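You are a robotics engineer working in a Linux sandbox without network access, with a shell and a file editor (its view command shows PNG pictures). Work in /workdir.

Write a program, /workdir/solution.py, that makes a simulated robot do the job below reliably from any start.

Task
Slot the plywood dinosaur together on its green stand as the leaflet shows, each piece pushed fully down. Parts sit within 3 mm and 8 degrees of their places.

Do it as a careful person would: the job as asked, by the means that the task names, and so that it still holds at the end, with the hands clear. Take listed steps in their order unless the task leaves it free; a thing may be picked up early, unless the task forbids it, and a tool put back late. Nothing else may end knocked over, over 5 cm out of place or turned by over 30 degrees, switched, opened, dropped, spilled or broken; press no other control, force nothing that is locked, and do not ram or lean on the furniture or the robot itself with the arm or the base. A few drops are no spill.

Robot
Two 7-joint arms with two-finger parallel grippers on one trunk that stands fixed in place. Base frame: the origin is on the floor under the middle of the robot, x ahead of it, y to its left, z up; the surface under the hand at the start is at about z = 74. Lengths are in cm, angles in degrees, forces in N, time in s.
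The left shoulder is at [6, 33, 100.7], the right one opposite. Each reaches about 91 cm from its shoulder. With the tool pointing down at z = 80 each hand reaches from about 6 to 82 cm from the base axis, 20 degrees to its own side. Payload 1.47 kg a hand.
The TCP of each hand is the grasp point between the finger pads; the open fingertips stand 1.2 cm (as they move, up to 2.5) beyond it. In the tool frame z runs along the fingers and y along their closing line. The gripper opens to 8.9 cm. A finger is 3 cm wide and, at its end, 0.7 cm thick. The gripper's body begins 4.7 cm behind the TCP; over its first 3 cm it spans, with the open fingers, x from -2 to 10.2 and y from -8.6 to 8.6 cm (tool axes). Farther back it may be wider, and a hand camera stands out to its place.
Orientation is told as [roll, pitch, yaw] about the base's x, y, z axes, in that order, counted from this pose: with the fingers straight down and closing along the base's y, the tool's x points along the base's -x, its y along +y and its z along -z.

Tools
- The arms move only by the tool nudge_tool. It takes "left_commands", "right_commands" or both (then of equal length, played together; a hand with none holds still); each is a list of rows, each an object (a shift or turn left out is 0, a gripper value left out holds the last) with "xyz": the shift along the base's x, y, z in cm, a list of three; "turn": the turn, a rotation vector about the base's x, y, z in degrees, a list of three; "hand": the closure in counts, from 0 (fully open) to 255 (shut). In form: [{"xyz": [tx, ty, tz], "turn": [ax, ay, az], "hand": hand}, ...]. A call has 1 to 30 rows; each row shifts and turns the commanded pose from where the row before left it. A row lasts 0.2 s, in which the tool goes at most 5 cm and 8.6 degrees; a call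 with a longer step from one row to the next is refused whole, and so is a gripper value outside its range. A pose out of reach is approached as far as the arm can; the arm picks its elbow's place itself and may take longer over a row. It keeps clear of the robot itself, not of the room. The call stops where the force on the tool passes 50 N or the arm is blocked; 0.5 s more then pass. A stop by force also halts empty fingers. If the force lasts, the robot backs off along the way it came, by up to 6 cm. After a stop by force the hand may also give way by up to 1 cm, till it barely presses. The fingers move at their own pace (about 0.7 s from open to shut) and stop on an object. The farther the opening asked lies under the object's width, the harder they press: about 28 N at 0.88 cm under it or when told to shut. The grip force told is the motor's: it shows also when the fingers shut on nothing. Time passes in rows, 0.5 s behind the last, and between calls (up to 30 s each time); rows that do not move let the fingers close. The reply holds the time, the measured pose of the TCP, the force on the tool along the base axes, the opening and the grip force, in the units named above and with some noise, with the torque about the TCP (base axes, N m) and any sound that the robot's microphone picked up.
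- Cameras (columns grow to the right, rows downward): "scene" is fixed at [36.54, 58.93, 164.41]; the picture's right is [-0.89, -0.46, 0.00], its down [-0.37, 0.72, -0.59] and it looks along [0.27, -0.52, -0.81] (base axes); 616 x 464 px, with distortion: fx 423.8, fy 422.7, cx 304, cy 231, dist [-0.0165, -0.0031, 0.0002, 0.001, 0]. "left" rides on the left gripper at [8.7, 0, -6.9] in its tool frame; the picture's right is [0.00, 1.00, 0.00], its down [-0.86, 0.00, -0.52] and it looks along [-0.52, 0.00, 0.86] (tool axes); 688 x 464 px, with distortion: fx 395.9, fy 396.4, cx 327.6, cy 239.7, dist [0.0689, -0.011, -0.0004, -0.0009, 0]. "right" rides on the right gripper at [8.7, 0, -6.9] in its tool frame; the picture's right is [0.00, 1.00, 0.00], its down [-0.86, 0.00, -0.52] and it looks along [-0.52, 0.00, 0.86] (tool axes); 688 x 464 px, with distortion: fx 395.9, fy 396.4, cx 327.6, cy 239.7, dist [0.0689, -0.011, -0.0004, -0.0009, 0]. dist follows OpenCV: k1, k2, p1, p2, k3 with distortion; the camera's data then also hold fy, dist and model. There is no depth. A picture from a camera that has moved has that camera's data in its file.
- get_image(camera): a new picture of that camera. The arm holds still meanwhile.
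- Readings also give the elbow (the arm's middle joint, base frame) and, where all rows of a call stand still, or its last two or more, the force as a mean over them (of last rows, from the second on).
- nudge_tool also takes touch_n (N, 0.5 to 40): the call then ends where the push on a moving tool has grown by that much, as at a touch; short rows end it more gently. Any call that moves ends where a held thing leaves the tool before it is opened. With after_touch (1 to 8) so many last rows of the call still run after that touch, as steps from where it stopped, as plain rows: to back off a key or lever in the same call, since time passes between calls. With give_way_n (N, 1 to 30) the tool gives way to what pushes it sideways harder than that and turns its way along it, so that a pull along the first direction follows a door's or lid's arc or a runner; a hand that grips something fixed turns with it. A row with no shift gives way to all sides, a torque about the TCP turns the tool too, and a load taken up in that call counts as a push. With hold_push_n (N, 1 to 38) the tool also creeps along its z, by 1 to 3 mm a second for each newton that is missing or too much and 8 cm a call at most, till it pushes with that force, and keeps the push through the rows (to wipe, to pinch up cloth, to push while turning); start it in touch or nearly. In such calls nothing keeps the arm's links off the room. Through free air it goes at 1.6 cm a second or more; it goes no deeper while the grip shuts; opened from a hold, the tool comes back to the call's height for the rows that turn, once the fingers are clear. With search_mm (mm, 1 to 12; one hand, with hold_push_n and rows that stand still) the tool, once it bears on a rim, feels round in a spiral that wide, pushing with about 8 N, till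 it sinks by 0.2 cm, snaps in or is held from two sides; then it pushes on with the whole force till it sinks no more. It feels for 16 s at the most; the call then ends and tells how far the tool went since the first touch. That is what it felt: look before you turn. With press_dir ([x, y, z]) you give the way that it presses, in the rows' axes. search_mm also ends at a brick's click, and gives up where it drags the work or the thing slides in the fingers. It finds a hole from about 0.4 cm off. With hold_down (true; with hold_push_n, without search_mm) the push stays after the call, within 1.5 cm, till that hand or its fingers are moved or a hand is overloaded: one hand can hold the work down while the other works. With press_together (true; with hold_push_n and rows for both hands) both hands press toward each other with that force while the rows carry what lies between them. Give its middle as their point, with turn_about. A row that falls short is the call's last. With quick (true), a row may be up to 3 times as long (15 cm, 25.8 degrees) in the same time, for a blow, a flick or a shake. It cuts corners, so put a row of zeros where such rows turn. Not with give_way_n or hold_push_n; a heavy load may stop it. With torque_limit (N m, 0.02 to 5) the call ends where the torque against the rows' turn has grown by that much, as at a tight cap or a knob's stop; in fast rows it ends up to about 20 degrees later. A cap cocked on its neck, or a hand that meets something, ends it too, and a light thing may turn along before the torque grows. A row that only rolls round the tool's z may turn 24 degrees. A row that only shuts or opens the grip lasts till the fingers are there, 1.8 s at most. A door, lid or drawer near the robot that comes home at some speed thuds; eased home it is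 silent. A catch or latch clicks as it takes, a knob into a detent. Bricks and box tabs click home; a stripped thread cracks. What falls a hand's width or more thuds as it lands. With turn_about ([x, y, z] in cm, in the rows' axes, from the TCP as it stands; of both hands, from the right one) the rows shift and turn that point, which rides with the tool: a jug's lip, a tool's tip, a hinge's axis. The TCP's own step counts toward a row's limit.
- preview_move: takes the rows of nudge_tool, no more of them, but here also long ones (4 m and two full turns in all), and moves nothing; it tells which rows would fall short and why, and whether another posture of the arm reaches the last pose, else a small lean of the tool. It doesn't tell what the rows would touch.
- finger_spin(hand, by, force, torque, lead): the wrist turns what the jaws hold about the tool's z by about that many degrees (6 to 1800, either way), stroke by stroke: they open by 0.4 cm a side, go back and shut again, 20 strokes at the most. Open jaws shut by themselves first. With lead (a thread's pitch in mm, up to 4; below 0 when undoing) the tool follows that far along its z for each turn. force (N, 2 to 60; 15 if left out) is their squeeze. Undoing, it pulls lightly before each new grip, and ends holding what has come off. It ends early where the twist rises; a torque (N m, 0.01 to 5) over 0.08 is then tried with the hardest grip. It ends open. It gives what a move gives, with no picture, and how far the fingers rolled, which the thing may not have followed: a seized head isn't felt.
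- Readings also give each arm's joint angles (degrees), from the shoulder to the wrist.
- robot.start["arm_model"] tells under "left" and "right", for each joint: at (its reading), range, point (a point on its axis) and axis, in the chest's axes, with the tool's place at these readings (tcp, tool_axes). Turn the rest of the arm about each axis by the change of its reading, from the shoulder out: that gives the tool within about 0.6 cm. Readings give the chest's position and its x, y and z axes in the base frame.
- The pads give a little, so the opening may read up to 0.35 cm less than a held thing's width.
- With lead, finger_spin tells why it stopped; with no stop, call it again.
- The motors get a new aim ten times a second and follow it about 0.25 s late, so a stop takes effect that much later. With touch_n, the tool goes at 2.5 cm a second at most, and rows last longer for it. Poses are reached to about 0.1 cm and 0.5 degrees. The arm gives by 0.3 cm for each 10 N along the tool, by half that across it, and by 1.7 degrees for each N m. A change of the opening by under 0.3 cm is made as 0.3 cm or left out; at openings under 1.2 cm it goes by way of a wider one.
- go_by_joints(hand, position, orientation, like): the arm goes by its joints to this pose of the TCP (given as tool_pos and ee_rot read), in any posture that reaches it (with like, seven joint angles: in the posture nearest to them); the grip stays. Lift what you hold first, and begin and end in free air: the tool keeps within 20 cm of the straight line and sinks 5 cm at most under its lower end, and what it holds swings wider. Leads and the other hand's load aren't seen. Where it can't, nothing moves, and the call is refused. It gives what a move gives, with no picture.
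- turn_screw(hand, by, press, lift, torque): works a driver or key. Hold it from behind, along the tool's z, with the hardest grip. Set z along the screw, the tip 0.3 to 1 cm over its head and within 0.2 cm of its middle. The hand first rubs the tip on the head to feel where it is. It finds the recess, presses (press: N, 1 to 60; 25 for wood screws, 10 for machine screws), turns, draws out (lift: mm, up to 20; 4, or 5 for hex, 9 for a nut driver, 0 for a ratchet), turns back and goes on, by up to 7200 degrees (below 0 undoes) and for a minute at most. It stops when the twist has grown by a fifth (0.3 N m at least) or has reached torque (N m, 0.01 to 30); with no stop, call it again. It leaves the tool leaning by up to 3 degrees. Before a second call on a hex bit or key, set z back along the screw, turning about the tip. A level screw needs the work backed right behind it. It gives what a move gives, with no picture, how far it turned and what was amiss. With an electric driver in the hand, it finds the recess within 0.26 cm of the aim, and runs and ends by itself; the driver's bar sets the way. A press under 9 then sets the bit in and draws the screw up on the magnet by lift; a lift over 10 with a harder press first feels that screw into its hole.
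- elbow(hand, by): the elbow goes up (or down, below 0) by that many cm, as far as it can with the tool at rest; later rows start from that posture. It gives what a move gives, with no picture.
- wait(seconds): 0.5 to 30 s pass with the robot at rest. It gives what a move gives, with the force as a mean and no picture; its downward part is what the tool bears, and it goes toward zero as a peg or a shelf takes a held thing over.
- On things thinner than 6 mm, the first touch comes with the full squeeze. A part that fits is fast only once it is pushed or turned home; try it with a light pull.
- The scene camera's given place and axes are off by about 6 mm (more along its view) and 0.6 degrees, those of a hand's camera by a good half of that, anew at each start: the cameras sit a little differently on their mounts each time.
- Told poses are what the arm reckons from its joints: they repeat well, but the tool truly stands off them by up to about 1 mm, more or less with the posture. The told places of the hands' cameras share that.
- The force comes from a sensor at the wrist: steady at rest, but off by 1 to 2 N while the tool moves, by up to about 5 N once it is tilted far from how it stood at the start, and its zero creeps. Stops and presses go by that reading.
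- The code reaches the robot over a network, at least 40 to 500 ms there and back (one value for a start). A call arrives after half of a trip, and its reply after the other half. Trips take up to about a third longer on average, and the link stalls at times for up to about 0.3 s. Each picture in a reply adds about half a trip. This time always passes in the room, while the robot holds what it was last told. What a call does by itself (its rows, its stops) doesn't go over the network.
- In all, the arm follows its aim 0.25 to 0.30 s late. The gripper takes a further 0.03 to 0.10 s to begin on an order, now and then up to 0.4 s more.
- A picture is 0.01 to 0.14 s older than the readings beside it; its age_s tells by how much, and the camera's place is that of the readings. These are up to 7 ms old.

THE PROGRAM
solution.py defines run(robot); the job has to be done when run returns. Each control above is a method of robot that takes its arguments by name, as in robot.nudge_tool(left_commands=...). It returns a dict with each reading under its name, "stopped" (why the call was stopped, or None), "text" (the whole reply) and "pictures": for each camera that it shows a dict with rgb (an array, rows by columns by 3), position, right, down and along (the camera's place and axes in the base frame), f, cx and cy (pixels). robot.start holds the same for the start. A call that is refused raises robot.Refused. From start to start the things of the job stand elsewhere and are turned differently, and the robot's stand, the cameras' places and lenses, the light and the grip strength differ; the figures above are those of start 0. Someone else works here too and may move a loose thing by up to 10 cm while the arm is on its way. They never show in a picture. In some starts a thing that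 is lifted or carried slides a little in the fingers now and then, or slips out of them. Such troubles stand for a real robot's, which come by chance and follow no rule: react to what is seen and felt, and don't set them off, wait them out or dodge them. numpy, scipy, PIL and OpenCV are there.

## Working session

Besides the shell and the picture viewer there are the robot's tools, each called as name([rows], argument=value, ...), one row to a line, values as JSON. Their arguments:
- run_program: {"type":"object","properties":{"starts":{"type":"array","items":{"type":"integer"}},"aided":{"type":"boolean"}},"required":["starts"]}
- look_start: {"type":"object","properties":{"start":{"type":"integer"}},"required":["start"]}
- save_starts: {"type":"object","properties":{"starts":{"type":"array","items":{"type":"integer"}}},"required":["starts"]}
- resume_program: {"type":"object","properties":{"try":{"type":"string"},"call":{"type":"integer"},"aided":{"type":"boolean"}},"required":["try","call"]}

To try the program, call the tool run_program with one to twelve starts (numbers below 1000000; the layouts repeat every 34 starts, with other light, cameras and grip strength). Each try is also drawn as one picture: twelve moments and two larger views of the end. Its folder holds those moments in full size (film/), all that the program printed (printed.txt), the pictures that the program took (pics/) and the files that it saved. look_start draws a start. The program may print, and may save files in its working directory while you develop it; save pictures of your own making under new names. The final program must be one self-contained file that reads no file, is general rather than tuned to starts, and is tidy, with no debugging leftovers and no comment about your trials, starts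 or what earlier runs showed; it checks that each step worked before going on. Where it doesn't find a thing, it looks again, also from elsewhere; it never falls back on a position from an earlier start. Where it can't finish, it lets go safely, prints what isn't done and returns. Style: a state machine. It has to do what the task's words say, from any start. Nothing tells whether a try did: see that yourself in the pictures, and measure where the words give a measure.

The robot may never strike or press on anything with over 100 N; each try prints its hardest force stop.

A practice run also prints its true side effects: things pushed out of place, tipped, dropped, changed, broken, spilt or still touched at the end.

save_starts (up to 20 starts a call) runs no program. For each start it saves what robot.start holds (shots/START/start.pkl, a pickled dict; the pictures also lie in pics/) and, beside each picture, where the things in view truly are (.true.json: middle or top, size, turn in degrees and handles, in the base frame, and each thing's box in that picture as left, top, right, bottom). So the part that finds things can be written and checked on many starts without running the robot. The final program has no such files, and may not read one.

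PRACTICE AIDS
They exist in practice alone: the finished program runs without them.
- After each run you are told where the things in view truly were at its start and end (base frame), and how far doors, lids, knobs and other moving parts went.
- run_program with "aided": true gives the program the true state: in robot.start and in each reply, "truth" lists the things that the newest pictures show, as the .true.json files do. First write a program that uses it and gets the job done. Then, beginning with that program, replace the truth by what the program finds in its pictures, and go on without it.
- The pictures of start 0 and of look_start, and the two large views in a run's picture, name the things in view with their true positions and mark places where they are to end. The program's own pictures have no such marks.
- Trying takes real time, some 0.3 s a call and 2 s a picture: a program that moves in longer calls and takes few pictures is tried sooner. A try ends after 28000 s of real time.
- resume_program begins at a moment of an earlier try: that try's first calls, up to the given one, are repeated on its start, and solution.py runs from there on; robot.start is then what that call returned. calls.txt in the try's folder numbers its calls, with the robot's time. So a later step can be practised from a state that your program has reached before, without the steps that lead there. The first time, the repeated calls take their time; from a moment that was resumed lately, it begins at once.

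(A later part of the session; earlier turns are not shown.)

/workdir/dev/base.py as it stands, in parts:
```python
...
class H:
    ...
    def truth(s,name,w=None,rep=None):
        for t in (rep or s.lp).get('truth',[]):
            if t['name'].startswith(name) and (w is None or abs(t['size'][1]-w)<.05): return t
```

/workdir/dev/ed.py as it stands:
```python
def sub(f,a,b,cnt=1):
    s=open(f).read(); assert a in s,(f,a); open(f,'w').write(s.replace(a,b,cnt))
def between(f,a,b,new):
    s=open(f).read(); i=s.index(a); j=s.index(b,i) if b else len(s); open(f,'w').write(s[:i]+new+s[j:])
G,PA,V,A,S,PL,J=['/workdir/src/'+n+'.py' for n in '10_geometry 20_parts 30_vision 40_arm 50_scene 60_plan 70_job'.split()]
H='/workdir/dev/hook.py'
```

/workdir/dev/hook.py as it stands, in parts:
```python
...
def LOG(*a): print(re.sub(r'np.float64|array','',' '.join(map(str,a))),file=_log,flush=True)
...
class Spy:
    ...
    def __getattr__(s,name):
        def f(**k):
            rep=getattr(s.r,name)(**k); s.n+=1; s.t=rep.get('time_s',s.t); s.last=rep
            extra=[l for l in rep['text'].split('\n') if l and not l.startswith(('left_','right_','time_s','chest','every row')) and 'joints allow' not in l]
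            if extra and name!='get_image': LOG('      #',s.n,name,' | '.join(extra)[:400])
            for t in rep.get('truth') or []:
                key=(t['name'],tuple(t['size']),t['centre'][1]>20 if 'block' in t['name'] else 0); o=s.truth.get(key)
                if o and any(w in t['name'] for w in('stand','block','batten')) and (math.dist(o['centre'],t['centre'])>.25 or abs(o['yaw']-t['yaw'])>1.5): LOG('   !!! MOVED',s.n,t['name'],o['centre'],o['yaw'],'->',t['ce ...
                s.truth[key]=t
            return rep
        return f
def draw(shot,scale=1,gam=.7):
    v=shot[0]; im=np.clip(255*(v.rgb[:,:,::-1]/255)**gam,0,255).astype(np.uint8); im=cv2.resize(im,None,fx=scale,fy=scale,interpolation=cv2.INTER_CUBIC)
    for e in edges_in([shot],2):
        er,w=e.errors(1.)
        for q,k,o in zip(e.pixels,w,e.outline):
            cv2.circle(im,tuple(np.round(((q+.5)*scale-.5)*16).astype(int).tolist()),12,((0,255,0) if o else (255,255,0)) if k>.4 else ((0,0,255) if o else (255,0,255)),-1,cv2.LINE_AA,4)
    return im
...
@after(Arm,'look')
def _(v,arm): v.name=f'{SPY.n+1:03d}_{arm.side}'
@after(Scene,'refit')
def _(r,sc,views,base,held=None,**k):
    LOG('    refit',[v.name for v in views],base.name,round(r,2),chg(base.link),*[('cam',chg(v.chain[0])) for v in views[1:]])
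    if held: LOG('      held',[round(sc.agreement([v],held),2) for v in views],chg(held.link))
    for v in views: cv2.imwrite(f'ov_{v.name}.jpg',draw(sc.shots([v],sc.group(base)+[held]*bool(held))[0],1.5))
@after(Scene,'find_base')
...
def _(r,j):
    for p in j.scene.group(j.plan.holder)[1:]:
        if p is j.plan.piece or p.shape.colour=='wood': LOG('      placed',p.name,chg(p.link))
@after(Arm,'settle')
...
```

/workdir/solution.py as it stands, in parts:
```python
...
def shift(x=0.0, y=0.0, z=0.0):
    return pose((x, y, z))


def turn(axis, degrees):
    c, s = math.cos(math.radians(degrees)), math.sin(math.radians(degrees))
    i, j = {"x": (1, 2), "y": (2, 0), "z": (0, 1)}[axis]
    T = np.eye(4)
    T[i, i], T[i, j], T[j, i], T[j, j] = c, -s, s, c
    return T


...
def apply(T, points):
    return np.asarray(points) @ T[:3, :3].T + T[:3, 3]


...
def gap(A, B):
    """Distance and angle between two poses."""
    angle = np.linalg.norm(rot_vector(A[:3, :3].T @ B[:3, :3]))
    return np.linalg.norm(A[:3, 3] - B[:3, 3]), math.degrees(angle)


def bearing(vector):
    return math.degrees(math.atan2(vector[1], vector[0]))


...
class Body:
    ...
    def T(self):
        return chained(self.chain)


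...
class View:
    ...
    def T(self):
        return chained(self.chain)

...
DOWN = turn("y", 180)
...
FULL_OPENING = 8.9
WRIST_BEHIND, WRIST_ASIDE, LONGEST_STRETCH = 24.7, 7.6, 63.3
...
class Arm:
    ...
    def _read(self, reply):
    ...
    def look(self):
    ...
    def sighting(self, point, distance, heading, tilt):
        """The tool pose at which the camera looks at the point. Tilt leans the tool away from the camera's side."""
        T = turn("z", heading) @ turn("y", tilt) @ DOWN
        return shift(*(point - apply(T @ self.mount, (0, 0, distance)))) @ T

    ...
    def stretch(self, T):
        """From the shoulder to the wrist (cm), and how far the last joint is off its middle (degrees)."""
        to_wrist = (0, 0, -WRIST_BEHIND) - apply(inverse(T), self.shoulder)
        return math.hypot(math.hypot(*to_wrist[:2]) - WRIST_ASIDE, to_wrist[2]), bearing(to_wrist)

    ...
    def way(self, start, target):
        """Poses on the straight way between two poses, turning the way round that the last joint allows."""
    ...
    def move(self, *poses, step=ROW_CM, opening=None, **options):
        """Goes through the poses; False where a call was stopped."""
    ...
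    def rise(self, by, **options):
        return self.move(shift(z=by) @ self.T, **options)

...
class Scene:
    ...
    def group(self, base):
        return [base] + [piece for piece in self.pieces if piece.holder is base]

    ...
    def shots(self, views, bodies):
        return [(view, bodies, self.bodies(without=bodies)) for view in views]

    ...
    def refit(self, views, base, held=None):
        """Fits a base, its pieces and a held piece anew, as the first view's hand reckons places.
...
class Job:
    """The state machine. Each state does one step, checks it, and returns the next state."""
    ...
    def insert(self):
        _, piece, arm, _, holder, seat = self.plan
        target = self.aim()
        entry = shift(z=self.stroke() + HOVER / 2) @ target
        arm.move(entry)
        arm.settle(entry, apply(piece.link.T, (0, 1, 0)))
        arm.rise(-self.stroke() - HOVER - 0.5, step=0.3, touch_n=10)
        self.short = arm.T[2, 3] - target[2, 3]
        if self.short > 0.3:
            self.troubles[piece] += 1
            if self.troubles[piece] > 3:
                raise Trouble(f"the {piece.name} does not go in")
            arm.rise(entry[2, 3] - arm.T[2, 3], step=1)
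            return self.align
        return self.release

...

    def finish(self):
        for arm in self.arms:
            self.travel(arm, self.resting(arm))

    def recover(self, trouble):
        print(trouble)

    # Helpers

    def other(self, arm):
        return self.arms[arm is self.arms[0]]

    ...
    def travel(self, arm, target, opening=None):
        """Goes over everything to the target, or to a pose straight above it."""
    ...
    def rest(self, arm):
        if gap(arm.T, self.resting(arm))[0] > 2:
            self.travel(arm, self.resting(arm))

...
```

View /workdir/view/a.png

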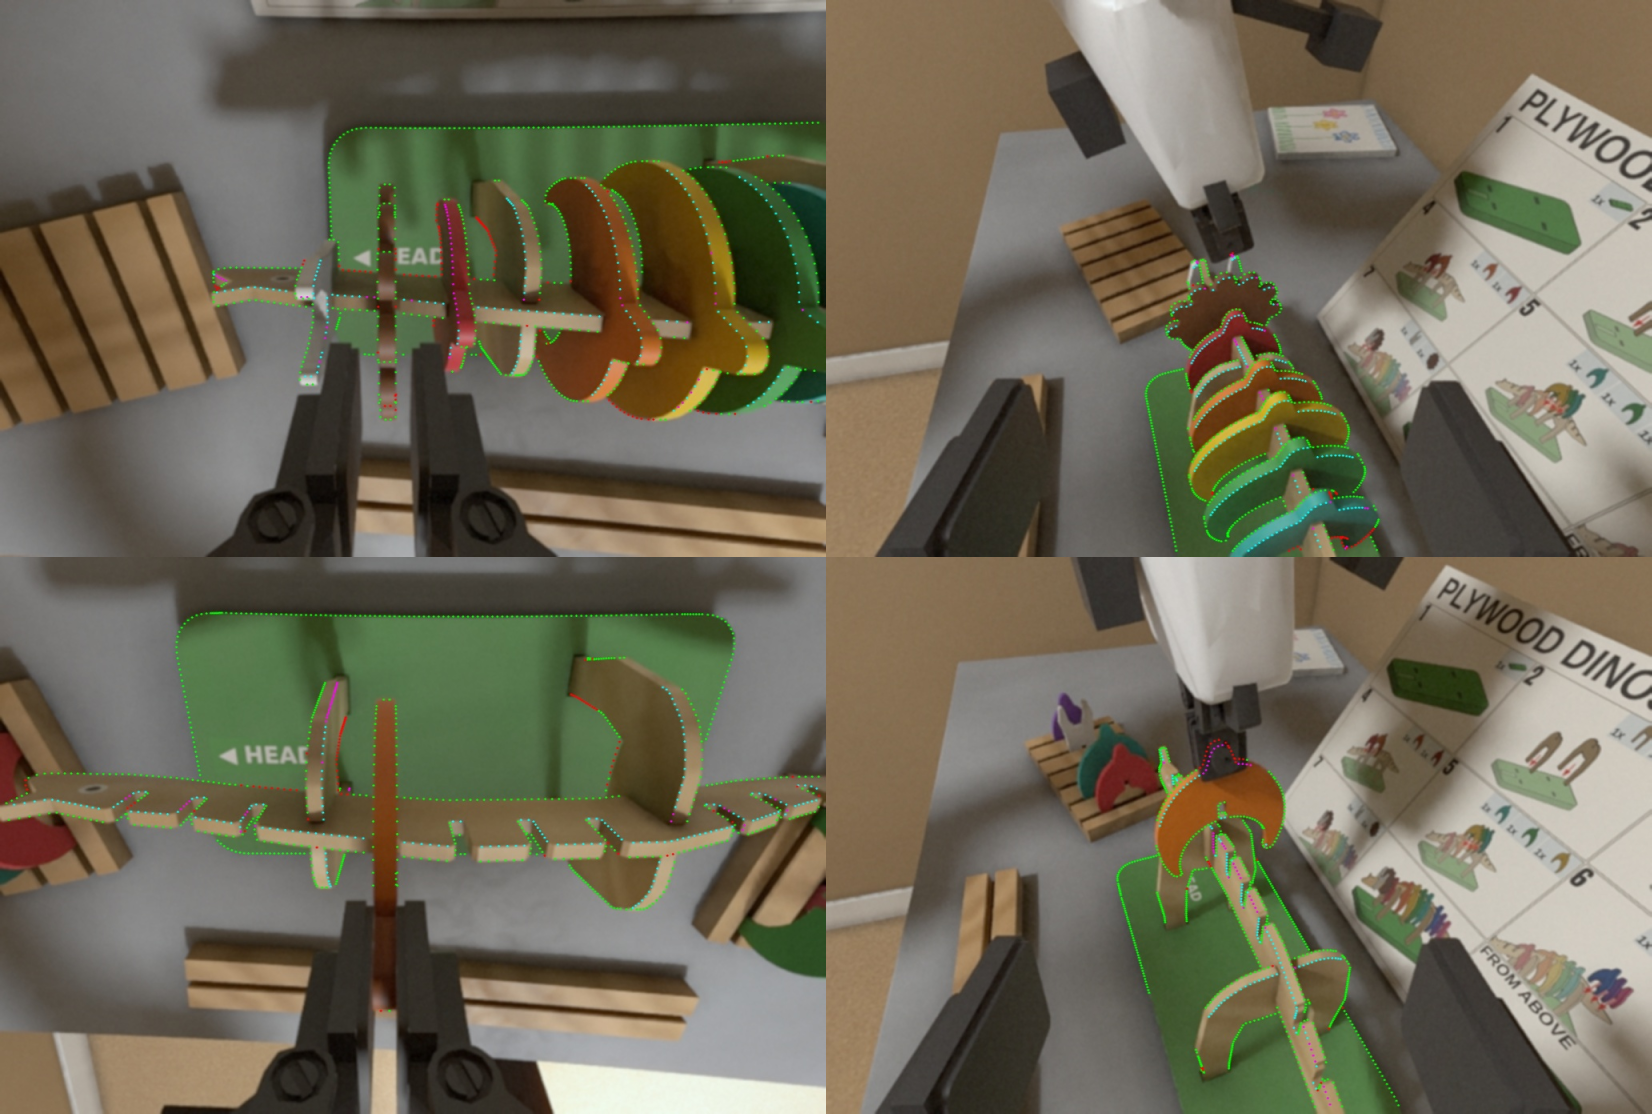

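```bash
cd /workdir && df -h . | tail -1 && python3 - <<'E'
exec(open('dev/ed.py').read())
sub(J,'step=0.3, touch_n=10','step=0.3, touch_n=5')
between(J,'    def finish(','    def recover','''    def finish(self):
        stand = self.scene.stand
        for arm in self.arms:
            self.rest(arm)
        for arm in self.arms:
            point = apply(stand.T, (0, 0, 10))
            heading = bearing(point - arm.shoulder) + 180 - 20 * arm.sign
            self.travel(arm, arm.sighting(point, 40, heading, 70), FULL_OPENING)
        self.scene.refit([arm.look() for arm in self.arms], stand)

''')
sub(H,"if p is j.plan.piece or p.shape.colour=='wood'","if p is j.plan.piece")
sub(H,"and 'joints allow' not in l]","and 'joints allow' not in l and 'changed by as much' not in l]")
sub(H,'''                s.truth[key]=t
''','''                elif o and t.get('tilt',0)>8 and math.dist(o['centre'],t['centre'])>.25: LOG('   !!! TILTED',s.n,t)
                s.truth[key]=t
''')
sub(H,"    for v in views: cv2.imwrite(f'ov_{v.name}.jpg',draw(sc.shots([v],sc.group(base)+[held]*bool(held))[0],1.5))","    for v in views: cv2.imwrite(f'ov_{v.name}.jpg',draw(sc.shots([v],sc.group(base)+[held]*bool(held))[0],1.25),[cv2.IMWRITE_JPEG_QUALITY,80])")
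sub(H,"v.name=f'{SPY.n+1:03d}_{arm.side}'","v.name=f'{SPY.n:03d}_{arm.side}'")
E
cat > dev/sum.py <<'E'
import sys,re,glob
for d in sorted(glob.glob(f'runs/{sys.argv[1]}*')):
    L=open(d+'/log.txt').read().split('\n'); print('==',d); cur=''
    for l in L:
        nums=[float(x) for x in re.findall(r'-?\d+\.\d*',l)]
        if 'PLAN' in l: cur=' '.join(l.split()[1:5])
        if l.startswith('['): st=l
        bad=any(k in l for k in('TROUBLE','!!!','#','Error','Traceback','NOTE'))
        if 'held' in l and len(nums)>=8: bad|=min(nums[:2])<.55 or abs(nums[-1])>3 or max(map(abs,nums[-6:-4]))>.5
        if 'refit' in l: bad|=nums[0]<.6
        if 'INSERT' in l: bad|=abs(nums[1])>.25
        if 'placed' in l: bad|=max(map(abs,nums[:3]))>.12
        if 'find_stored' in l: bad|='None' in l or nums[-1]<.48
        if bad: print('  ',st,cur,'|',re.sub(r'\s+',' ',l)[:260])
    print('   end',st,cur)
E
cat src/*.py dev/hook.py > solution.py
```

```text
/dev/vda        252G  1.8G   80G   3% /
```

run_program(starts=[1,4,7,12,22,32], aided=true)

```text
start 1: the program ran to its end; ended at 237 s after 111 calls; force stops 0; side effects: dino rib red is still touched; picture: runs/013_start1/film.png
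truly, at the start (base frame, cm): dinosaur stand middle [64.2, 30.4, 75.3], turned -100.0 degrees; dinosaur backbone middle [45.6, 43.0, 78.8], turned -83.0 degrees; front legs piece middle [66.5, 61.9, 82.1], turned -74.0 degrees; hind legs piece middle [67.1, -1.6, 82.2], turned -100.0 degrees; dinosaur rib middle [68.4, 55.2, 79.6], turned -74.0 degrees; dinosaur rib middle [65.5, 65.3, 80.3], turned -74.0 degrees; dinosaur rib middle [65.8, -8.5, 80.7], turned -100.0 degrees; dinosaur rib middle [68.3, 5.3, 80.5], turned -100.0 degrees; dinosaur rib middle [67.4, 58.6, 80.0], turned -74.0 degrees; dinosaur rib middle [65.2, -11.9, 79.1], turned -100.0 degrees; dinosaur rib middle [63.6, 72.0, 78.6], turned -74.0 degrees; dinosaur rib middle [67.7, 1.8, 78.1], turned -100.0 degrees; neck frill middle [66.4, -5.0, 79.0], turned -100.0 degrees; horns piece middle [64.5, 68.6, 78.8], turned -74.0 degrees; grooved batten middle [45.6, 42.8, 75.1], turned -83.0 degrees; slotted parts block middle [66.8, -3.3, 75.1], turned -100.0 degrees
truly, at the end (base frame, cm): dinosaur stand middle [64.2, 30.4, 75.3], turned -100.0 degrees; dinosaur backbone middle [45.6, 43.0, 78.8], turned -83.0 degrees; front legs piece middle [65.3, 36.9, 82.1], turned -100.0 degrees; hind legs piece middle [63.0, 23.1, 82.2], turned -100.0 degrees; dinosaur rib middle [66.4, 61.9, 100.5], turned -74.0 degrees; dinosaur rib middle [65.5, 65.3, 80.3], turned -74.0 degrees; dinosaur rib middle [65.8, -8.5, 80.7], turned -100.0 degrees; dinosaur rib middle [68.3, 5.3, 80.5], turned -100.0 degrees; dinosaur rib middle [67.4, 58.6, 80.0], turned -74.0 degrees; dinosaur rib middle [65.2, -11.9, 79.1], turned -100.0 degrees; dinosaur rib middle [63.6, 72.0, 78.6], turned -74.0 degrees; dinosaur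 rib middle [67.7, 1.8, 78.1], turned -100.0 degrees; neck frill middle [66.4, -5.0, 79.0], turned -100.0 degrees; horns piece middle [64.5, 68.6, 78.8], turned -74.0 degrees; grooved batten middle [45.6, 42.8, 75.1], turned -83.0 degrees; slotted parts block middle [66.0, 63.6, 75.1], turned -74.0 degrees
the right hand fell short of its aim

start 4: the program ran to its end; ended at 51 s after 26 calls; force stops 0; side effects: none; picture: runs/013_start4/film.png
truly, at the start (base frame, cm): dinosaur stand middle [65.2, 31.4, 75.3], turned -87.0 degrees; dinosaur backbone middle [47.9, 38.9, 78.8], turned -95.0 degrees; front legs piece middle [62.6, 60.2, 82.1], turned -89.0 degrees; hind legs piece middle [65.5, 2.3, 82.2], turned -79.0 degrees; dinosaur rib middle [62.8, 53.2, 79.6], turned -89.0 degrees; dinosaur rib middle [62.5, 63.7, 80.3], turned -89.0 degrees; dinosaur rib middle [66.8, -4.5, 80.7], turned -79.0 degrees; dinosaur rib middle [64.2, 9.2, 80.5], turned -79.0 degrees; dinosaur rib middle [62.7, 56.7, 80.0], turned -89.0 degrees; dinosaur rib middle [67.5, -8.0, 79.1], turned -79.0 degrees; dinosaur rib middle [62.3, 70.7, 78.6], turned -89.0 degrees; dinosaur rib middle [64.9, 5.8, 78.1], turned -79.0 degrees; neck frill middle [66.2, -1.1, 79.0], turned -79.0 degrees; horns piece middle [62.4, 67.2, 78.8], turned -89.0 degrees; slotted parts block middle [65.9, 0.6, 75.1], turned -79.0 degrees; grooved batten middle [47.8, 38.8, 75.1], turned -95.0 degrees
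truly, at the end (base frame, cm): dinosaur stand middle [65.2, 31.4, 75.3], turned -87.0 degrees; dinosaur backbone middle [47.9, 38.9, 78.8], turned -95.0 degrees; front legs piece middle [62.6, 60.2, 82.1], turned -89.0 degrees; hind legs piece middle [65.5, 2.3, 82.2], turned -79.0 degrees; dinosaur rib middle [62.8, 53.2, 79.6], turned -89.0 degrees; dinosaur rib middle [62.5, 63.7, 80.3], turned -89.0 degrees; dinosaur rib middle [66.8, -4.5, 80.7], turned -79.0 degrees; dinosaur rib middle [64.2, 9.2, 80.5], turned -79.0 degrees; dinosaur rib middle [62.7, 56.7, 80.0], turned -89.0 degrees; dinosaur rib middle [67.5, -8.0, 79.1], turned -79.0 degrees; dinosaur rib middle [62.3, 70.7, 78.6], turned -89.0 degrees; dinosaur rib middle [64.9, 5.8, 78.1], turned -79.0 degrees; neck frill middle [66.2, -1.1, 79.0], turned -79.0 degrees; horns piece middle [62.4, 67.2, 78.8], turned -89.0 degrees; grooved batten middle [47.8, 38.8, 75.1], turned -95.0 degrees; slotted parts block middle [62.5, 62.0, 75.1], turned -89.0 degrees
the left hand fell short of its aim

start 7: the program ran to its end; ended at 480 s after 243 calls; force stops 0; side effects: dino rib yellow is still touched; picture: runs/013_start7/film.png
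truly, at the start (base frame, cm): dinosaur stand middle [70.1, 24.6, 75.3], turned -105.0 degrees; dinosaur backbone middle [50.2, 22.2, 78.8], turned -89.0 degrees; front legs piece middle [67.2, 52.8, 82.1], turned -89.0 degrees; hind legs piece middle [72.6, -7.7, 82.2], turned -78.0 degrees; dinosaur rib middle [67.3, 45.9, 79.6], turned -89.0 degrees; dinosaur rib middle [67.1, 56.3, 80.3], turned -89.0 degrees; dinosaur rib middle [74.1, -14.5, 80.7], turned -78.0 degrees; dinosaur rib middle [71.1, -0.9, 80.5], turned -78.0 degrees; dinosaur rib middle [67.2, 49.4, 80.0], turned -89.0 degrees; dinosaur rib middle [74.9, -18.0, 79.1], turned -78.0 degrees; dinosaur rib middle [66.9, 63.3, 78.6], turned -89.0 degrees; dinosaur rib middle [71.9, -4.3, 78.1], turned -78.0 degrees; neck frill middle [73.4, -11.1, 79.0], turned -78.0 degrees; horns piece middle [66.9, 59.8, 78.8], turned -89.0 degrees; grooved batten middle [50.2, 22.1, 75.1], turned -89.0 degrees
truly, at the end (base frame, cm): dinosaur stand middle [70.1, 24.6, 75.3], turned -105.0 degrees; dinosaur backbone middle [70.2, 24.8, 87.2], turned -105.0 degrees; front legs piece middle [71.8, 31.0, 82.1], turned -105.0 degrees; hind legs piece middle [68.2, 17.5, 82.2], turned -105.0 degrees; dinosaur rib middle [72.6, 33.7, 86.9], turned -105.0 degrees; dinosaur rib middle [71.1, 28.3, 87.7], turned -105.0 degrees; dinosaur rib middle [50.6, 8.0, 101.7], turned 1.0 degrees; dinosaur rib middle [69.7, 22.9, 87.8], turned -105.0 degrees; dinosaur rib middle [68.9, 20.2, 88.1], turned -105.0 degrees; dinosaur rib middle [74.9, -18.0, 79.1], turned -78.0 degrees; dinosaur rib middle [66.9, 63.4, 78.6], turned -89.0 degrees; dinosaur rib middle [71.9, -4.3, 78.1], turned -78.0 degrees; neck frill middle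 [73.4, -11.1, 79.0], turned -78.0 degrees; horns piece middle [66.9, 59.9, 78.8], turned -89.0 degrees; grooved batten middle [50.2, 22.1, 75.1], turned -89.0 degrees; slotted parts block middle [67.1, 54.6, 75.1], turned -89.0 degrees
the left hand has no way to its aim

start 12: the program ran to its end; ended at 90 s after 42 calls; force stops 0; side effects: none; picture: runs/013_start12/film.png
truly, at the start (base frame, cm): dinosaur stand middle [72.2, 14.5, 75.3], turned -98.0 degrees; dinosaur backbone middle [51.8, 17.0, 78.8], turned -98.0 degrees; front legs piece middle [70.1, 46.2, 82.1], turned -82.0 degrees; hind legs piece middle [67.5, -16.5, 82.2], turned -104.0 degrees; dinosaur rib middle [71.1, 39.2, 79.6], turned -82.0 degrees; dinosaur rib middle [69.7, 49.6, 80.3], turned -82.0 degrees; dinosaur rib middle [65.8, -23.3, 80.7], turned -104.0 degrees; dinosaur rib middle [69.1, -9.7, 80.5], turned -104.0 degrees; dinosaur rib middle [70.6, 42.7, 80.0], turned -82.0 degrees; dinosaur rib middle [65.0, -26.7, 79.1], turned -104.0 degrees; dinosaur rib middle [68.7, 56.6, 78.6], turned -82.0 degrees; dinosaur rib middle [68.3, -13.1, 78.1], turned -104.0 degrees; neck frill middle [66.6, -19.9, 79.0], turned -104.0 degrees; horns piece middle [69.1, 53.1, 78.8], turned -82.0 degrees; slotted parts block middle [69.9, 47.9, 75.1], turned -82.0 degrees
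truly, at the end (base frame, cm): dinosaur stand middle [72.2, 14.5, 75.3], turned -98.0 degrees; dinosaur backbone middle [51.8, 17.0, 78.8], turned -98.0 degrees; front legs piece middle [70.1, 46.2, 82.1], turned -82.0 degrees; hind legs piece middle [67.5, -16.5, 82.2], turned -104.0 degrees; dinosaur rib middle [71.1, 39.2, 79.6], turned -82.0 degrees; dinosaur rib middle [69.7, 49.6, 80.3], turned -82.0 degrees; dinosaur rib middle [65.8, -23.3, 80.7], turned -104.0 degrees; dinosaur rib middle [69.1, -9.7, 80.5], turned -104.0 degrees; dinosaur rib middle [70.6, 42.7, 80.0], turned -82.0 degrees; dinosaur rib middle [68.7, 56.6, 78.6], turned -82.0 degrees; dinosaur rib middle [68.3, -13.1, 78.1], turned -104.0 degrees; neck frill middle [66.6, -19.9, 79.0], turned -104.0 degrees; horns piece middle [69.1, 53.1, 78.8], turned -82.0 degrees; grooved batten middle [51.7, 16.9, 75.1], turned -98.0 degrees; slotted parts block middle [67.1, -18.2, 75.1], turned -104.0 degrees; dinosaur leaflet middle [98.2, 17.9, 87.3], turned -101.0 degrees
the left hand fell short of its aim

start 22: the program ran to its end; ended at 65 s after 30 calls; force stops 0; side effects: none; picture: runs/013_start22/film.png
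truly, at the start (base frame, cm): dinosaur stand middle [70.1, 15.6, 75.3], turned 132.0 degrees; dinosaur backbone middle [46.1, 7.6, 78.8], turned -92.0 degrees; front legs piece middle [63.1, 44.9, 82.1], turned -104.0 degrees; hind legs piece middle [71.9, -13.8, 82.2], turned -99.0 degrees; dinosaur rib middle [61.4, 38.1, 79.6], turned -104.0 degrees; dinosaur rib middle [64.0, 48.3, 80.3], turned -104.0 degrees; dinosaur rib middle [70.8, -20.7, 80.7], turned -99.0 degrees; dinosaur rib middle [73.0, -6.9, 80.5], turned -99.0 degrees; dinosaur rib middle [62.3, 41.5, 80.0], turned -104.0 degrees; dinosaur rib middle [70.3, -24.2, 79.1], turned -99.0 degrees; dinosaur rib middle [65.7, 55.1, 78.6], turned -104.0 degrees; dinosaur rib middle [72.4, -10.3, 78.1], turned -99.0 degrees; neck frill middle [71.3, -17.3, 79.0], turned -99.0 degrees; horns piece middle [64.8, 51.7, 78.8], turned -104.0 degrees; grooved batten middle [46.1, 7.5, 75.1], turned -92.0 degrees; slotted parts block middle [71.6, -15.5, 75.1], turned -99.0 degrees
truly, at the end (base frame, cm): dinosaur stand middle [70.1, 15.6, 75.3], turned 132.0 degrees; dinosaur backbone middle [46.1, 7.6, 78.8], turned -92.0 degrees; front legs piece middle [63.1, 44.9, 82.1], turned -104.0 degrees; hind legs piece middle [71.9, -13.8, 82.2], turned -99.0 degrees; dinosaur rib middle [61.4, 38.1, 79.6], turned -104.0 degrees; dinosaur rib middle [64.0, 48.3, 80.3], turned -104.0 degrees; dinosaur rib middle [73.0, -6.9, 80.5], turned -99.0 degrees; dinosaur rib middle [62.3, 41.5, 80.0], turned -104.0 degrees; dinosaur rib middle [65.7, 55.1, 78.6], turned -104.0 degrees; dinosaur rib middle [72.4, -10.3, 78.1], turned -99.0 degrees; neck frill middle [71.3, -17.3, 79.0], turned -99.0 degrees; horns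 piece middle [64.8, 51.7, 78.8], turned -104.0 degrees; grooved batten middle [46.1, 7.5, 75.1], turned -92.0 degrees; slotted parts block middle [63.6, 46.6, 75.1], turned -104.0 degrees; dinosaur leaflet middle [99.0, 17.5, 87.3], turned -91.0 degrees
the left hand fell short of its aim

start 32: the program ran to its end; ended at 168 s after 88 calls; force stops 0; side effects: dino hind legs is still touched; picture: runs/013_start32/film.png
truly, at the start (base frame, cm): dinosaur stand middle [70.7, 19.6, 75.3], turned -104.0 degrees; dinosaur backbone middle [47.7, 17.1, 78.8], turned -100.0 degrees; front legs piece middle [69.7, 50.6, 82.1], turned -111.0 degrees; hind legs piece middle [72.5, -11.8, 82.2], turned -76.0 degrees; dinosaur rib middle [67.2, 44.1, 79.6], turned -111.0 degrees; dinosaur rib middle [70.9, 53.9, 80.3], turned -111.0 degrees; dinosaur rib middle [74.3, -18.6, 80.7], turned -76.0 degrees; dinosaur rib middle [70.8, -5.0, 80.5], turned -76.0 degrees; dinosaur rib middle [68.4, 47.4, 80.0], turned -111.0 degrees; dinosaur rib middle [75.1, -22.0, 79.1], turned -76.0 degrees; dinosaur rib middle [73.4, 60.5, 78.6], turned -111.0 degrees; dinosaur rib middle [71.7, -8.4, 78.1], turned -76.0 degrees; neck frill middle [73.4, -15.2, 79.0], turned -76.0 degrees; horns piece middle [72.1, 57.2, 78.8], turned -111.0 degrees; grooved batten middle [47.7, 17.0, 75.1], turned -100.0 degrees
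truly, at the end (base frame, cm): dinosaur stand middle [70.7, 19.6, 75.3], turned -104.0 degrees; dinosaur backbone middle [47.7, 17.1, 78.8], turned -100.0 degrees; front legs piece middle [72.4, 26.0, 82.1], turned -104.0 degrees; hind legs piece middle [70.5, 2.0, 103.0], turned -92.0 degrees; dinosaur rib middle [67.2, 44.1, 79.6], turned -111.0 degrees; dinosaur rib middle [70.9, 53.9, 80.3], turned -111.0 degrees; dinosaur rib middle [74.3, -18.6, 80.7], turned -76.0 degrees; dinosaur rib middle [70.8, -5.0, 80.5], turned -76.0 degrees; dinosaur rib middle [68.4, 47.4, 80.0], turned -111.0 degrees; dinosaur rib middle [75.1, -22.0, 79.1], turned -76.0 degrees; dinosaur rib middle [73.4, 60.5, 78.6], turned -111.0 degrees; dinosaur rib middle [71.7, -8.4, 78.1], turned -76.0 degrees; neck frill middle [73.4, -15.2, 79.0], turned -76.0 degrees; horns piece middle [72.1, 57.2, 78.8], turned -111.0 degrees; slotted parts block middle [73.0, -13.5, 75.1], turned -76.0 degrees; dinosaur leaflet middle [95.0, 24.3, 87.3], turned -85.0 degrees
the right hand fell short of its aim
```

```bash
cd /workdir; python3 dev/sum.py 013
```

```text
== runs/013_start1
   [110 230s] align red rib left block |  # 111 nudge_tool right hand out of reach, approached as far as the arm can: row 23 (row 23: the arm is stretched; short by 1.5 cm and 2.0 degrees)
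   [110 230s] align red rib left block |  TROUBLE the right hand fell short of its aim [(([ 66.19, 61.81, 105.65, -176.4 , -24.46, -15.11]), [-172.5, -56.8, 95.3, 54.5, 65.0, 96.6, -32.7]), (([ 56.41, 33.43, 99.99, -104.75, -65.27, -74.77]), [43.3, 67.2, 0.4, 28.0, -127.2, -24.1, 122.4])]
   end [110 230s] align red rib left block
== runs/013_start12
   [15 34s] calibrate  |  # 38 nudge_tool left hand out of reach, approached as far as the arm can: row 4 (row 4: joint 3 at its end (1 is at the shoulder); short by 1.0 cm and 2.0 degrees)
   [15 34s] calibrate  |  # 42 nudge_tool left hand out of reach, approached as far as the arm can: row 6 (row 6: the arm is stretched; short by 1.7 cm and 7.0 degrees)
   [15 34s] calibrate  |  TROUBLE the left hand fell short of its aim [(([ 61.61, 6.09, 99.78, -137.92, -47.22, -72.26]), [-129.4, -67.3, 152.6, 25.4, 150.5, -79.3, -97.4]), (([ 44.06, -54.83, 109.87, -180. , -0.31, -0.16]), [24.2, -11.8, -48.0, 103.4, -8.8, 84.6, -22.5])]
   end [15 34s] calibrate 
== runs/013_start22
   [15 31s] calibrate  |  # 30 nudge_tool left hand out of reach, approached as far as the arm can: row 8 (row 8: the arm is stretched; short by 1.3 cm and 7.0 degrees)
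   [15 31s] calibrate  |  TROUBLE the left hand fell short of its aim [(([ 62.99, 20.43, 100.7 , -152.87, -63.72, -37.23]), [20.3, 58.2, 14.4, 24.9, 142.0, -88.3, -109.7]), (([ 43.98, -54.92, 110.03, 179.9 , 0.16, 0. ]), [39.3, -16.9, -59.0, 102.9, -14.6, 86.1, -17.7])]
   end [15 31s] calibrate 
== runs/013_start32
   [86 164s] carry hind legs right stand |  # 88 nudge_tool right hand out of reach, approached as far as the arm can: row 4 (row 4: joint 1 at its end (1 is at the shoulder); short by 0.5 cm and 1.0 degrees)
   [86 164s] carry hind legs right stand |  TROUBLE the right hand fell short of its aim [(([ 43.93, 55.08, 109.98, 179.9 , 0. , -0.16]), [-82.2, -11.1, 46.4, 103.0, 8.1, 84.9, -37.1]), (([ 69.67, 1.89, 109.39, 171.23, -3.49, 53.66]), [175.5, -55.9, -94.2, 63.6, -88.1, 84.6, 61.8])]
   end [86 164s] carry hind legs right stand
== runs/013_start4
   [15 28s] calibrate  |  # 26 nudge_tool left hand out of reach, approached as far as the arm can: row 13 (row 13: joint 6, 7 at its end (1 is at the shoulder); short by 0.5 cm and 4.0 degrees)
   [15 28s] calibrate  |  TROUBLE the left hand fell short of its aim [(([ 49.48, 37.17, 101.2 , 158.79, -63.78, 26.54]), [-62.0, 75.1, 118.6, 102.3, 110.5, -94.6, -175.4]), (([ 43.96, -54.96, 109.97, -179.8 , -0.47, 0.47]), [47.2, -20.8, -64.0, 102.2, -18.4, 87.8, -14.6])]
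   end [15 28s] calibrate 
== runs/013_start7
   [192 390s] insert teal rib left stand |  INSERT teal rib [ 0.03 4.73 -0.01 0.04 -0.17 0.15] [-0.5 0.1 0.1]
   [243 480s] align yellow rib right batten |  TROUBLE the left hand has no way to its aim [(([ 43.96, 55.01, 109.94, 179.9 , -0.16, -0.31]), [-76.6, -10.1, 41.8, 103.0, 6.7, 84.8, -36.0]), (([ 50.52, 7.64, 107.83, -117.51, -120.37, -15.78]), [166.7, -38.0, -102.7, 78.9, -28.7, 78.0, -32.4])]
   end [243 480s] align yellow rib right batten
```

```bash
cd /workdir && grep -n -B8 -A8 "4.73" runs/013_start7/log.txt | cut -c1-200; sed -n 190,200p runs/013_start7/calls.txt; cat > dev/ex7.py <<'E'
def run(robot):
    global SPY
    SPY=Spy(robot); j=Job(SPY); L,R=j.arms
    def like(a,T):
        w=apply(T,(0,0,-WRIST_BEHIND))-a.shoulder; ln,roll=a.stretch(T)
        return [-a.sign*bearing(w),float(np.interp(ln,(30,45,63),(-15,15,55))),0,float(np.interp(ln,(30,45,63),(130,100,45))),0,50,a.sign*roll]
    def gj(a,T,tag,lk=None):
        t=SPY.t; lk=lk or like(a,T)
        try:
            a._read(SPY.go_by_joints(hand=a.side,position=T[:3,3].tolist(),orientation=Rotation.from_matrix((T@DOWN)[:3,:3]).as_euler('xyz',degrees=True).tolist(),like=lk))
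            LOG('GJ',tag,a.side,np.round(lk),a.joints,a.elbow,np.array(gap(a.T,T)),round(SPY.t-t,1))
        except robot.Refused as e: LOG('refused',tag,e)
    def rows(a,T,tag):
        a.move(*a.way(a.T,T)); LOG('ROWS',tag,a.side,np.round(a.stretch(T)),a.joints,a.elbow,np.array(gap(a.T,T)))
    def P(x,y,z,h=180,t=10): return shift(x,y,z)@turn('z',h)@turn('y',t)@DOWN
    for a in (L,R): a.rise(110-a.T[2,3])
    gj(R,P(52,-52,110),'rest'); gj(L,P(52,55,110),'rest')
    rows(L,P(68,0,105,180,25),'far'); rows(L,P(42,18,100,90),'batten'); rows(L,P(68,15,102,90),'stand'); rows(L,P(52,55,110),'rest'); gj(L,P(52,55,110),'rest')
    gj(L,P(36,30,104,90),'batten'); rows(L,P(68,15,102,90),'stand'); gj(L,L.T,'inplace'); 
    gj(L,P(42,8,104,270),'batten'); rows(L,P(68,30,102,270),'stand'); gj(L,L.T,'inplace');
    gj(L,L.sighting(np.array([65,20,78]),36,180,55),'look55'); gj(L,L.sighting(np.array([65,20,78]),36,135,55),'look55b'); gj(L,L.sighting(np.array([65,20,78]),36,225,55),'look55c')
    gj(L,P(52,55,110),'rest')
    for pt,h,d in (((65,20,95),240,30),((65,0,95),240,30),((66,50,90),235,42),((56,0,90),240,30)):
        gj(R,R.sighting(np.array(pt),d,h,75),'watch'); R.look(); gj(R,P(52,-52,110),'rest')
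    gj(L,P(66,50,108),'flipped',[-170,-50,150,60,0,50,0]); gj(L,P(66,50,108),'unflip'); gj(L,P(52,55,110),'rest')
    gj(L,P(60,30,108,180,40),'wristflipped',[0,30,0,70,170,-50,170]); gj(L,L.T,'unflip'); gj(L,P(52,55,110),'rest')
E
cat src/*.py dev/hook.py dev/ex7.py > solution.py
```

```text
108-    settle [ 0.01  0.02 -0.03] 0.2
109-[184 374s] carry
110-    refit ['187_left'] stand 0.88 [-0.05  0.03 -0.    0.01 -0.01 -0.  ]
111-[187 379s] align
112-    refit ['191_left', '192_right'] stand 0.93 [ 0.03 -0.02  0.01 -0.   -0.01  0.04] ('cam', ([ 0.03, -0.01,  0.02, -0.02,  0.09,  0.  ]))
113-      held [(0.89), (0.81)] [-0.02  0.04 -0.01  0.03 -0.01  0.75]
114-[192 390s] insert
115-    settle [0.01 0.05 0.01] 0.23
116:    INSERT teal rib [ 0.03  4.73 -0.01  0.04 -0.17  0.15] [-0.5  0.1  0.1]
117-[197 399s] align
118-    refit ['201_left', '202_right'] stand 0.93 [ 0.    0.01  0.02 -0.02 -0.02  0.02] ('cam', ([ 0.05, -0.03,  0.02, -0.02,  0.09,  0.01]))
119-      held [(0.87), (0.8)] [-0.01  0.06 -0.01  0.02  0.04  0.67]
120-[202 403s] insert
121-    settle [ 0.01 -0.05 -0.01] 0.17
122-    INSERT teal rib [ 0.    0.05  0.09  0.03 -0.14  0.09] [-0.8  0.   1.4]
123-[204 410s] release
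124-    refit ['207_left', '208_right'] stand 0.92 [ 0.01 -0.01  0.01 -0.02 -0.   -0.01] ('cam', ([ 0.03, -0.  ,  0.02, -0.02,  0.09,  0.01]))
190 390.1 s nudge_tool
191 390.3 s get_image
192 390.5 s get_image
193 392.4 s nudge_tool
194 393.3 s nudge_tool
195 394.2 s nudge_tool
196 397.8 s nudge_tool
197 399.3 s nudge_tool
198 401.1 s nudge_tool
199 402.0 s nudge_tool
200 402.9 s nudge_tool
```

run_program(starts=[4], aided=true)

```text
start 4: the program ran to its end; ended at 97 s after 37 calls; force stops 0; side effects: none; picture: runs/014_start4/film.png
truly, at the start (base frame, cm): dinosaur stand middle [65.2, 31.4, 75.3], turned -87.0 degrees; dinosaur backbone middle [47.9, 38.9, 78.8], turned -95.0 degrees; front legs piece middle [62.6, 60.2, 82.1], turned -89.0 degrees; hind legs piece middle [65.5, 2.3, 82.2], turned -79.0 degrees; dinosaur rib middle [62.8, 53.2, 79.6], turned -89.0 degrees; dinosaur rib middle [62.5, 63.7, 80.3], turned -89.0 degrees; dinosaur rib middle [66.8, -4.5, 80.7], turned -79.0 degrees; dinosaur rib middle [64.2, 9.2, 80.5], turned -79.0 degrees; dinosaur rib middle [62.7, 56.7, 80.0], turned -89.0 degrees; dinosaur rib middle [67.5, -8.0, 79.1], turned -79.0 degrees; dinosaur rib middle [62.3, 70.7, 78.6], turned -89.0 degrees; dinosaur rib middle [64.9, 5.8, 78.1], turned -79.0 degrees; neck frill middle [66.2, -1.1, 79.0], turned -79.0 degrees; horns piece middle [62.4, 67.2, 78.8], turned -89.0 degrees; slotted parts block middle [65.9, 0.6, 75.1], turned -79.0 degrees; grooved batten middle [47.8, 38.8, 75.1], turned -95.0 degrees
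truly, at the end (base frame, cm): dinosaur stand middle [65.2, 31.4, 75.3], turned -87.0 degrees; dinosaur backbone middle [47.9, 38.9, 78.8], turned -95.0 degrees; front legs piece middle [62.6, 60.2, 82.1], turned -89.0 degrees; hind legs piece middle [65.5, 2.3, 82.2], turned -79.0 degrees; dinosaur rib middle [62.8, 53.2, 79.6], turned -89.0 degrees; dinosaur rib middle [62.5, 63.7, 80.3], turned -89.0 degrees; dinosaur rib middle [66.8, -4.5, 80.7], turned -79.0 degrees; dinosaur rib middle [64.2, 9.2, 80.5], turned -79.0 degrees; dinosaur rib middle [62.7, 56.7, 80.0], turned -89.0 degrees; dinosaur rib middle [67.5, -8.0, 79.1], turned -79.0 degrees; dinosaur rib middle [62.3, 70.7, 78.6], turned -89.0 degrees; dinosaur rib middle [64.9, 5.8, 78.1], turned -79.0 degrees; neck frill middle [66.2, -1.1, 79.0], turned -79.0 degrees; horns piece middle [62.4, 67.2, 78.8], turned -89.0 degrees; slotted parts block middle [62.5, 62.0, 75.1], turned -89.0 degrees; grooved batten middle [47.8, 38.8, 75.1], turned -95.0 degrees
```

```bash
cd /workdir && cat runs/014*/log.txt
```

```text
GJ rest right [-25.  27.   0.  84.   0.  50. -22.] [-19.5, -3.7, -4.7, 101.9, 4.2, 72.8, -24.9] [8.99, -34.51, 130.29] [0.09 0.39] 3.1
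GJ rest left [-28.  29.   0.  81.   0.  50. -25.] [-21.9, -1.0, -5.6, 98.6, 4.7, 73.7, -28.5] [10.19, 35.19, 130.1] [0.02 0.22] 3.4
ROWS far left [59. 30.] [19.4, 30.9, 18.3, 70.3, -26.4, 60.8, 42.7] [23.69, 25.0, 123.31] [0.12 0.14]
ROWS batten left [ 38. -68.] [-5.4, -20.5, 20.1, 131.6, 18.2, 66.3, -83.4] [0.51, 30.71, 129.9] [0.1 0.1]
ROWS stand left [ 61. -74.] [1.1, 36.5, 19.8, 60.1, -2.2, 82.3, -72.7] [27.41, 30.81, 121.31] [0.09 0.16]
ROWS rest left [ 51. -25.] [-25.0, -1.6, -2.4, 99.7, 4.6, 72.8, -28.7] [9.9, 35.09, 130.1] [0.17 0.43]
GJ rest left [-28.  29.   0.  81.   0.  50. -25.] [-25.1, -1.3, -2.4, 99.2, 4.7, 73.0, -28.7] [10.01, 35.1, 130.08] [0.03 0.33] 1.0
GJ batten left [ -2.  -4.   0. 119.   0.  50. -83.] [-0.9, -35.4, -0.9, 136.9, 9.8, 78.9, -93.6] [-6.7, 32.89, 127.59] [0.02 0.16] 2.1
ROWS stand left [ 61. -74.] [8.4, 35.2, 7.1, 60.8, 5.7, 82.1, -76.5] [26.83, 29.32, 121.69] [0.14 0.32]
GJ inplace left [ 13.  51.   0.  50.   0.  50. -74.] [4.4, 35.5, 13.9, 61.1, 1.6, 81.7, -74.6] [27.0, 30.11, 121.6] [0.03 0.22] 1.1
GJ batten left [ 39.  22.   0.  90.   0.  50. 124.] [27.4, -2.9, 11.2, 107.3, -7.2, 81.9, 130.0] [8.79, 30.4, 130.23] [0.01 0.1 ] 4.8
ROWS stand left [61. 93.] [8.4, 31.7, -2.8, 65.2, -8.6, 84.1, 97.0] [25.7, 30.4, 122.91] [0.05 0.22]
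GJ inplace left [ 7. 49.  0. 53.  0. 50. 92.] [16.9, 32.4, -16.1, 65.3, -1.5, 83.7, 93.3] [25.48, 28.61, 122.71] [0.04 0.1 ] 1.3
GJ look55 left [ 28. -15.   0. 130.   0.  50.  27.] [-28.5, -30.0, 50.2, 160.1, 3.3, -11.2, 25.2] [-2.39, 23.88, 127.79] [0.09 0.22] 2.7
GJ look55b left [-18. -12.   0. 127.   0.  50. -58.] [40.9, -18.0, -45.8, 140.1, 64.8, 31.5, -104.0] [4.3, 39.49, 129.7] [0.03 0.14] 3.4
GJ look55c left [47. 15.  0. 99.  0. 50. 79.] [53.4, 11.7, -9.6, 110.6, -58.0, 70.6, 116.3] [13.31, 24.7, 128.31] [0.02 0.12] 5.1
GJ rest left [-28.  29.   0.  81.   0.  50. -25.] [-11.9, -1.2, -15.5, 98.9, 4.3, 73.4, -28.3] [10.11, 35.3, 130.09] [0.01 0.14] 3.9
GJ watch right [ 25.   4.   0. 111.   0.  50. -50.] [-35.2, 36.9, 68.6, 124.5, -40.5, -24.4, -4.5] [24.51, -40.0, 123.0] [0.03 0.32] 3.2
GJ rest right [-25.  27.   0.  84.   0.  50. -22.] [-34.4, -3.7, 9.9, 101.9, 5.0, 72.8, -25.7] [9.2, -34.1, 130.32] [0.13 0.1 ] 3.8
GJ watch right [ -3.  -7.   0. 122.   0.  50. -65.] [69.9, -14.8, -60.8, 132.1, 90.8, 41.6, -124.5] [8.6, -39.3, 129.69] [0.07 0.13] 3.7
GJ rest right [-25.  27.   0.  84.   0.  50. -22.] [-20.0, -3.6, -4.1, 101.7, 3.8, 72.9, -24.9] [9.1, -34.49, 130.29] [0.05 0.22] 3.2
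GJ watch right [53. 32.  0. 77.  0. 50. -3.] [31.1, 37.4, 41.5, 88.8, 42.0, -24.5, -60.0] [22.1, -19.21, 121.6] [0.06 0.25] 2.8
GJ rest right [-25.  27.   0.  84.   0.  50. -22.] [-19.8, -3.7, -4.1, 101.9, 3.9, 72.5, -24.8] [9.0, -34.5, 130.3] [0.17 0.16] 3.8
GJ watch right [ -4. -15.   0. 130.   0.  50. -69.] [88.2, -66.5, -67.4, 156.3, 51.0, -6.0, -109.9] [10.0, -59.21, 114.31] [0.08 0.14] 3.8
GJ rest right [-25.  27.   0.  84.   0.  50. -22.] [-21.6, -3.7, -2.6, 101.8, 4.2, 72.6, -25.3] [8.99, -34.51, 130.3] [0.07 0.22] 3.5
GJ flipped left [-170  -50  150   60    0   50    0] [-172.7, -25.6, 145.6, 71.4, 18.6, 78.2, -25.8] [22.8, 33.8, 125.32] [0.14 0.15] 4.0
GJ unflip left [-17.  46.   0.  57.   0.  50. -16.] [-21.1, 22.7, 5.8, 71.5, 0.6, 76.4, -16.0] [21.19, 38.28, 125.7] [0.06 0.1 ] 3.9
GJ rest left [-28.  29.   0.  81.   0.  50. -25.] [-29.0, -1.1, 1.5, 98.8, 5.0, 73.6, -28.6] [10.2, 35.19, 130.13] [0.09 0.23] 2.1
GJ wristflipped left [  0  30   0  70 170 -50 170] [-15.1, -14.0, 18.0, 129.8, 4.2, 23.7, 0.5] [4.3, 30.9, 130.29] [0.06 0.27] 2.7
GJ unflip left [  5.   3.   0. 112.   0.  50.   4.] [26.7, -14.2, -22.4, 129.2, -18.3, 25.0, 16.9] [4.71, 35.9, 130.3] [0.09 0.28] 1.7
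GJ rest left [-28.  29.   0.  81.   0.  50. -25.] [-24.3, -1.3, -3.2, 99.2, 4.8, 73.2, -28.6] [10.12, 35.2, 130.1] [0.06 0.14] 2.8
```

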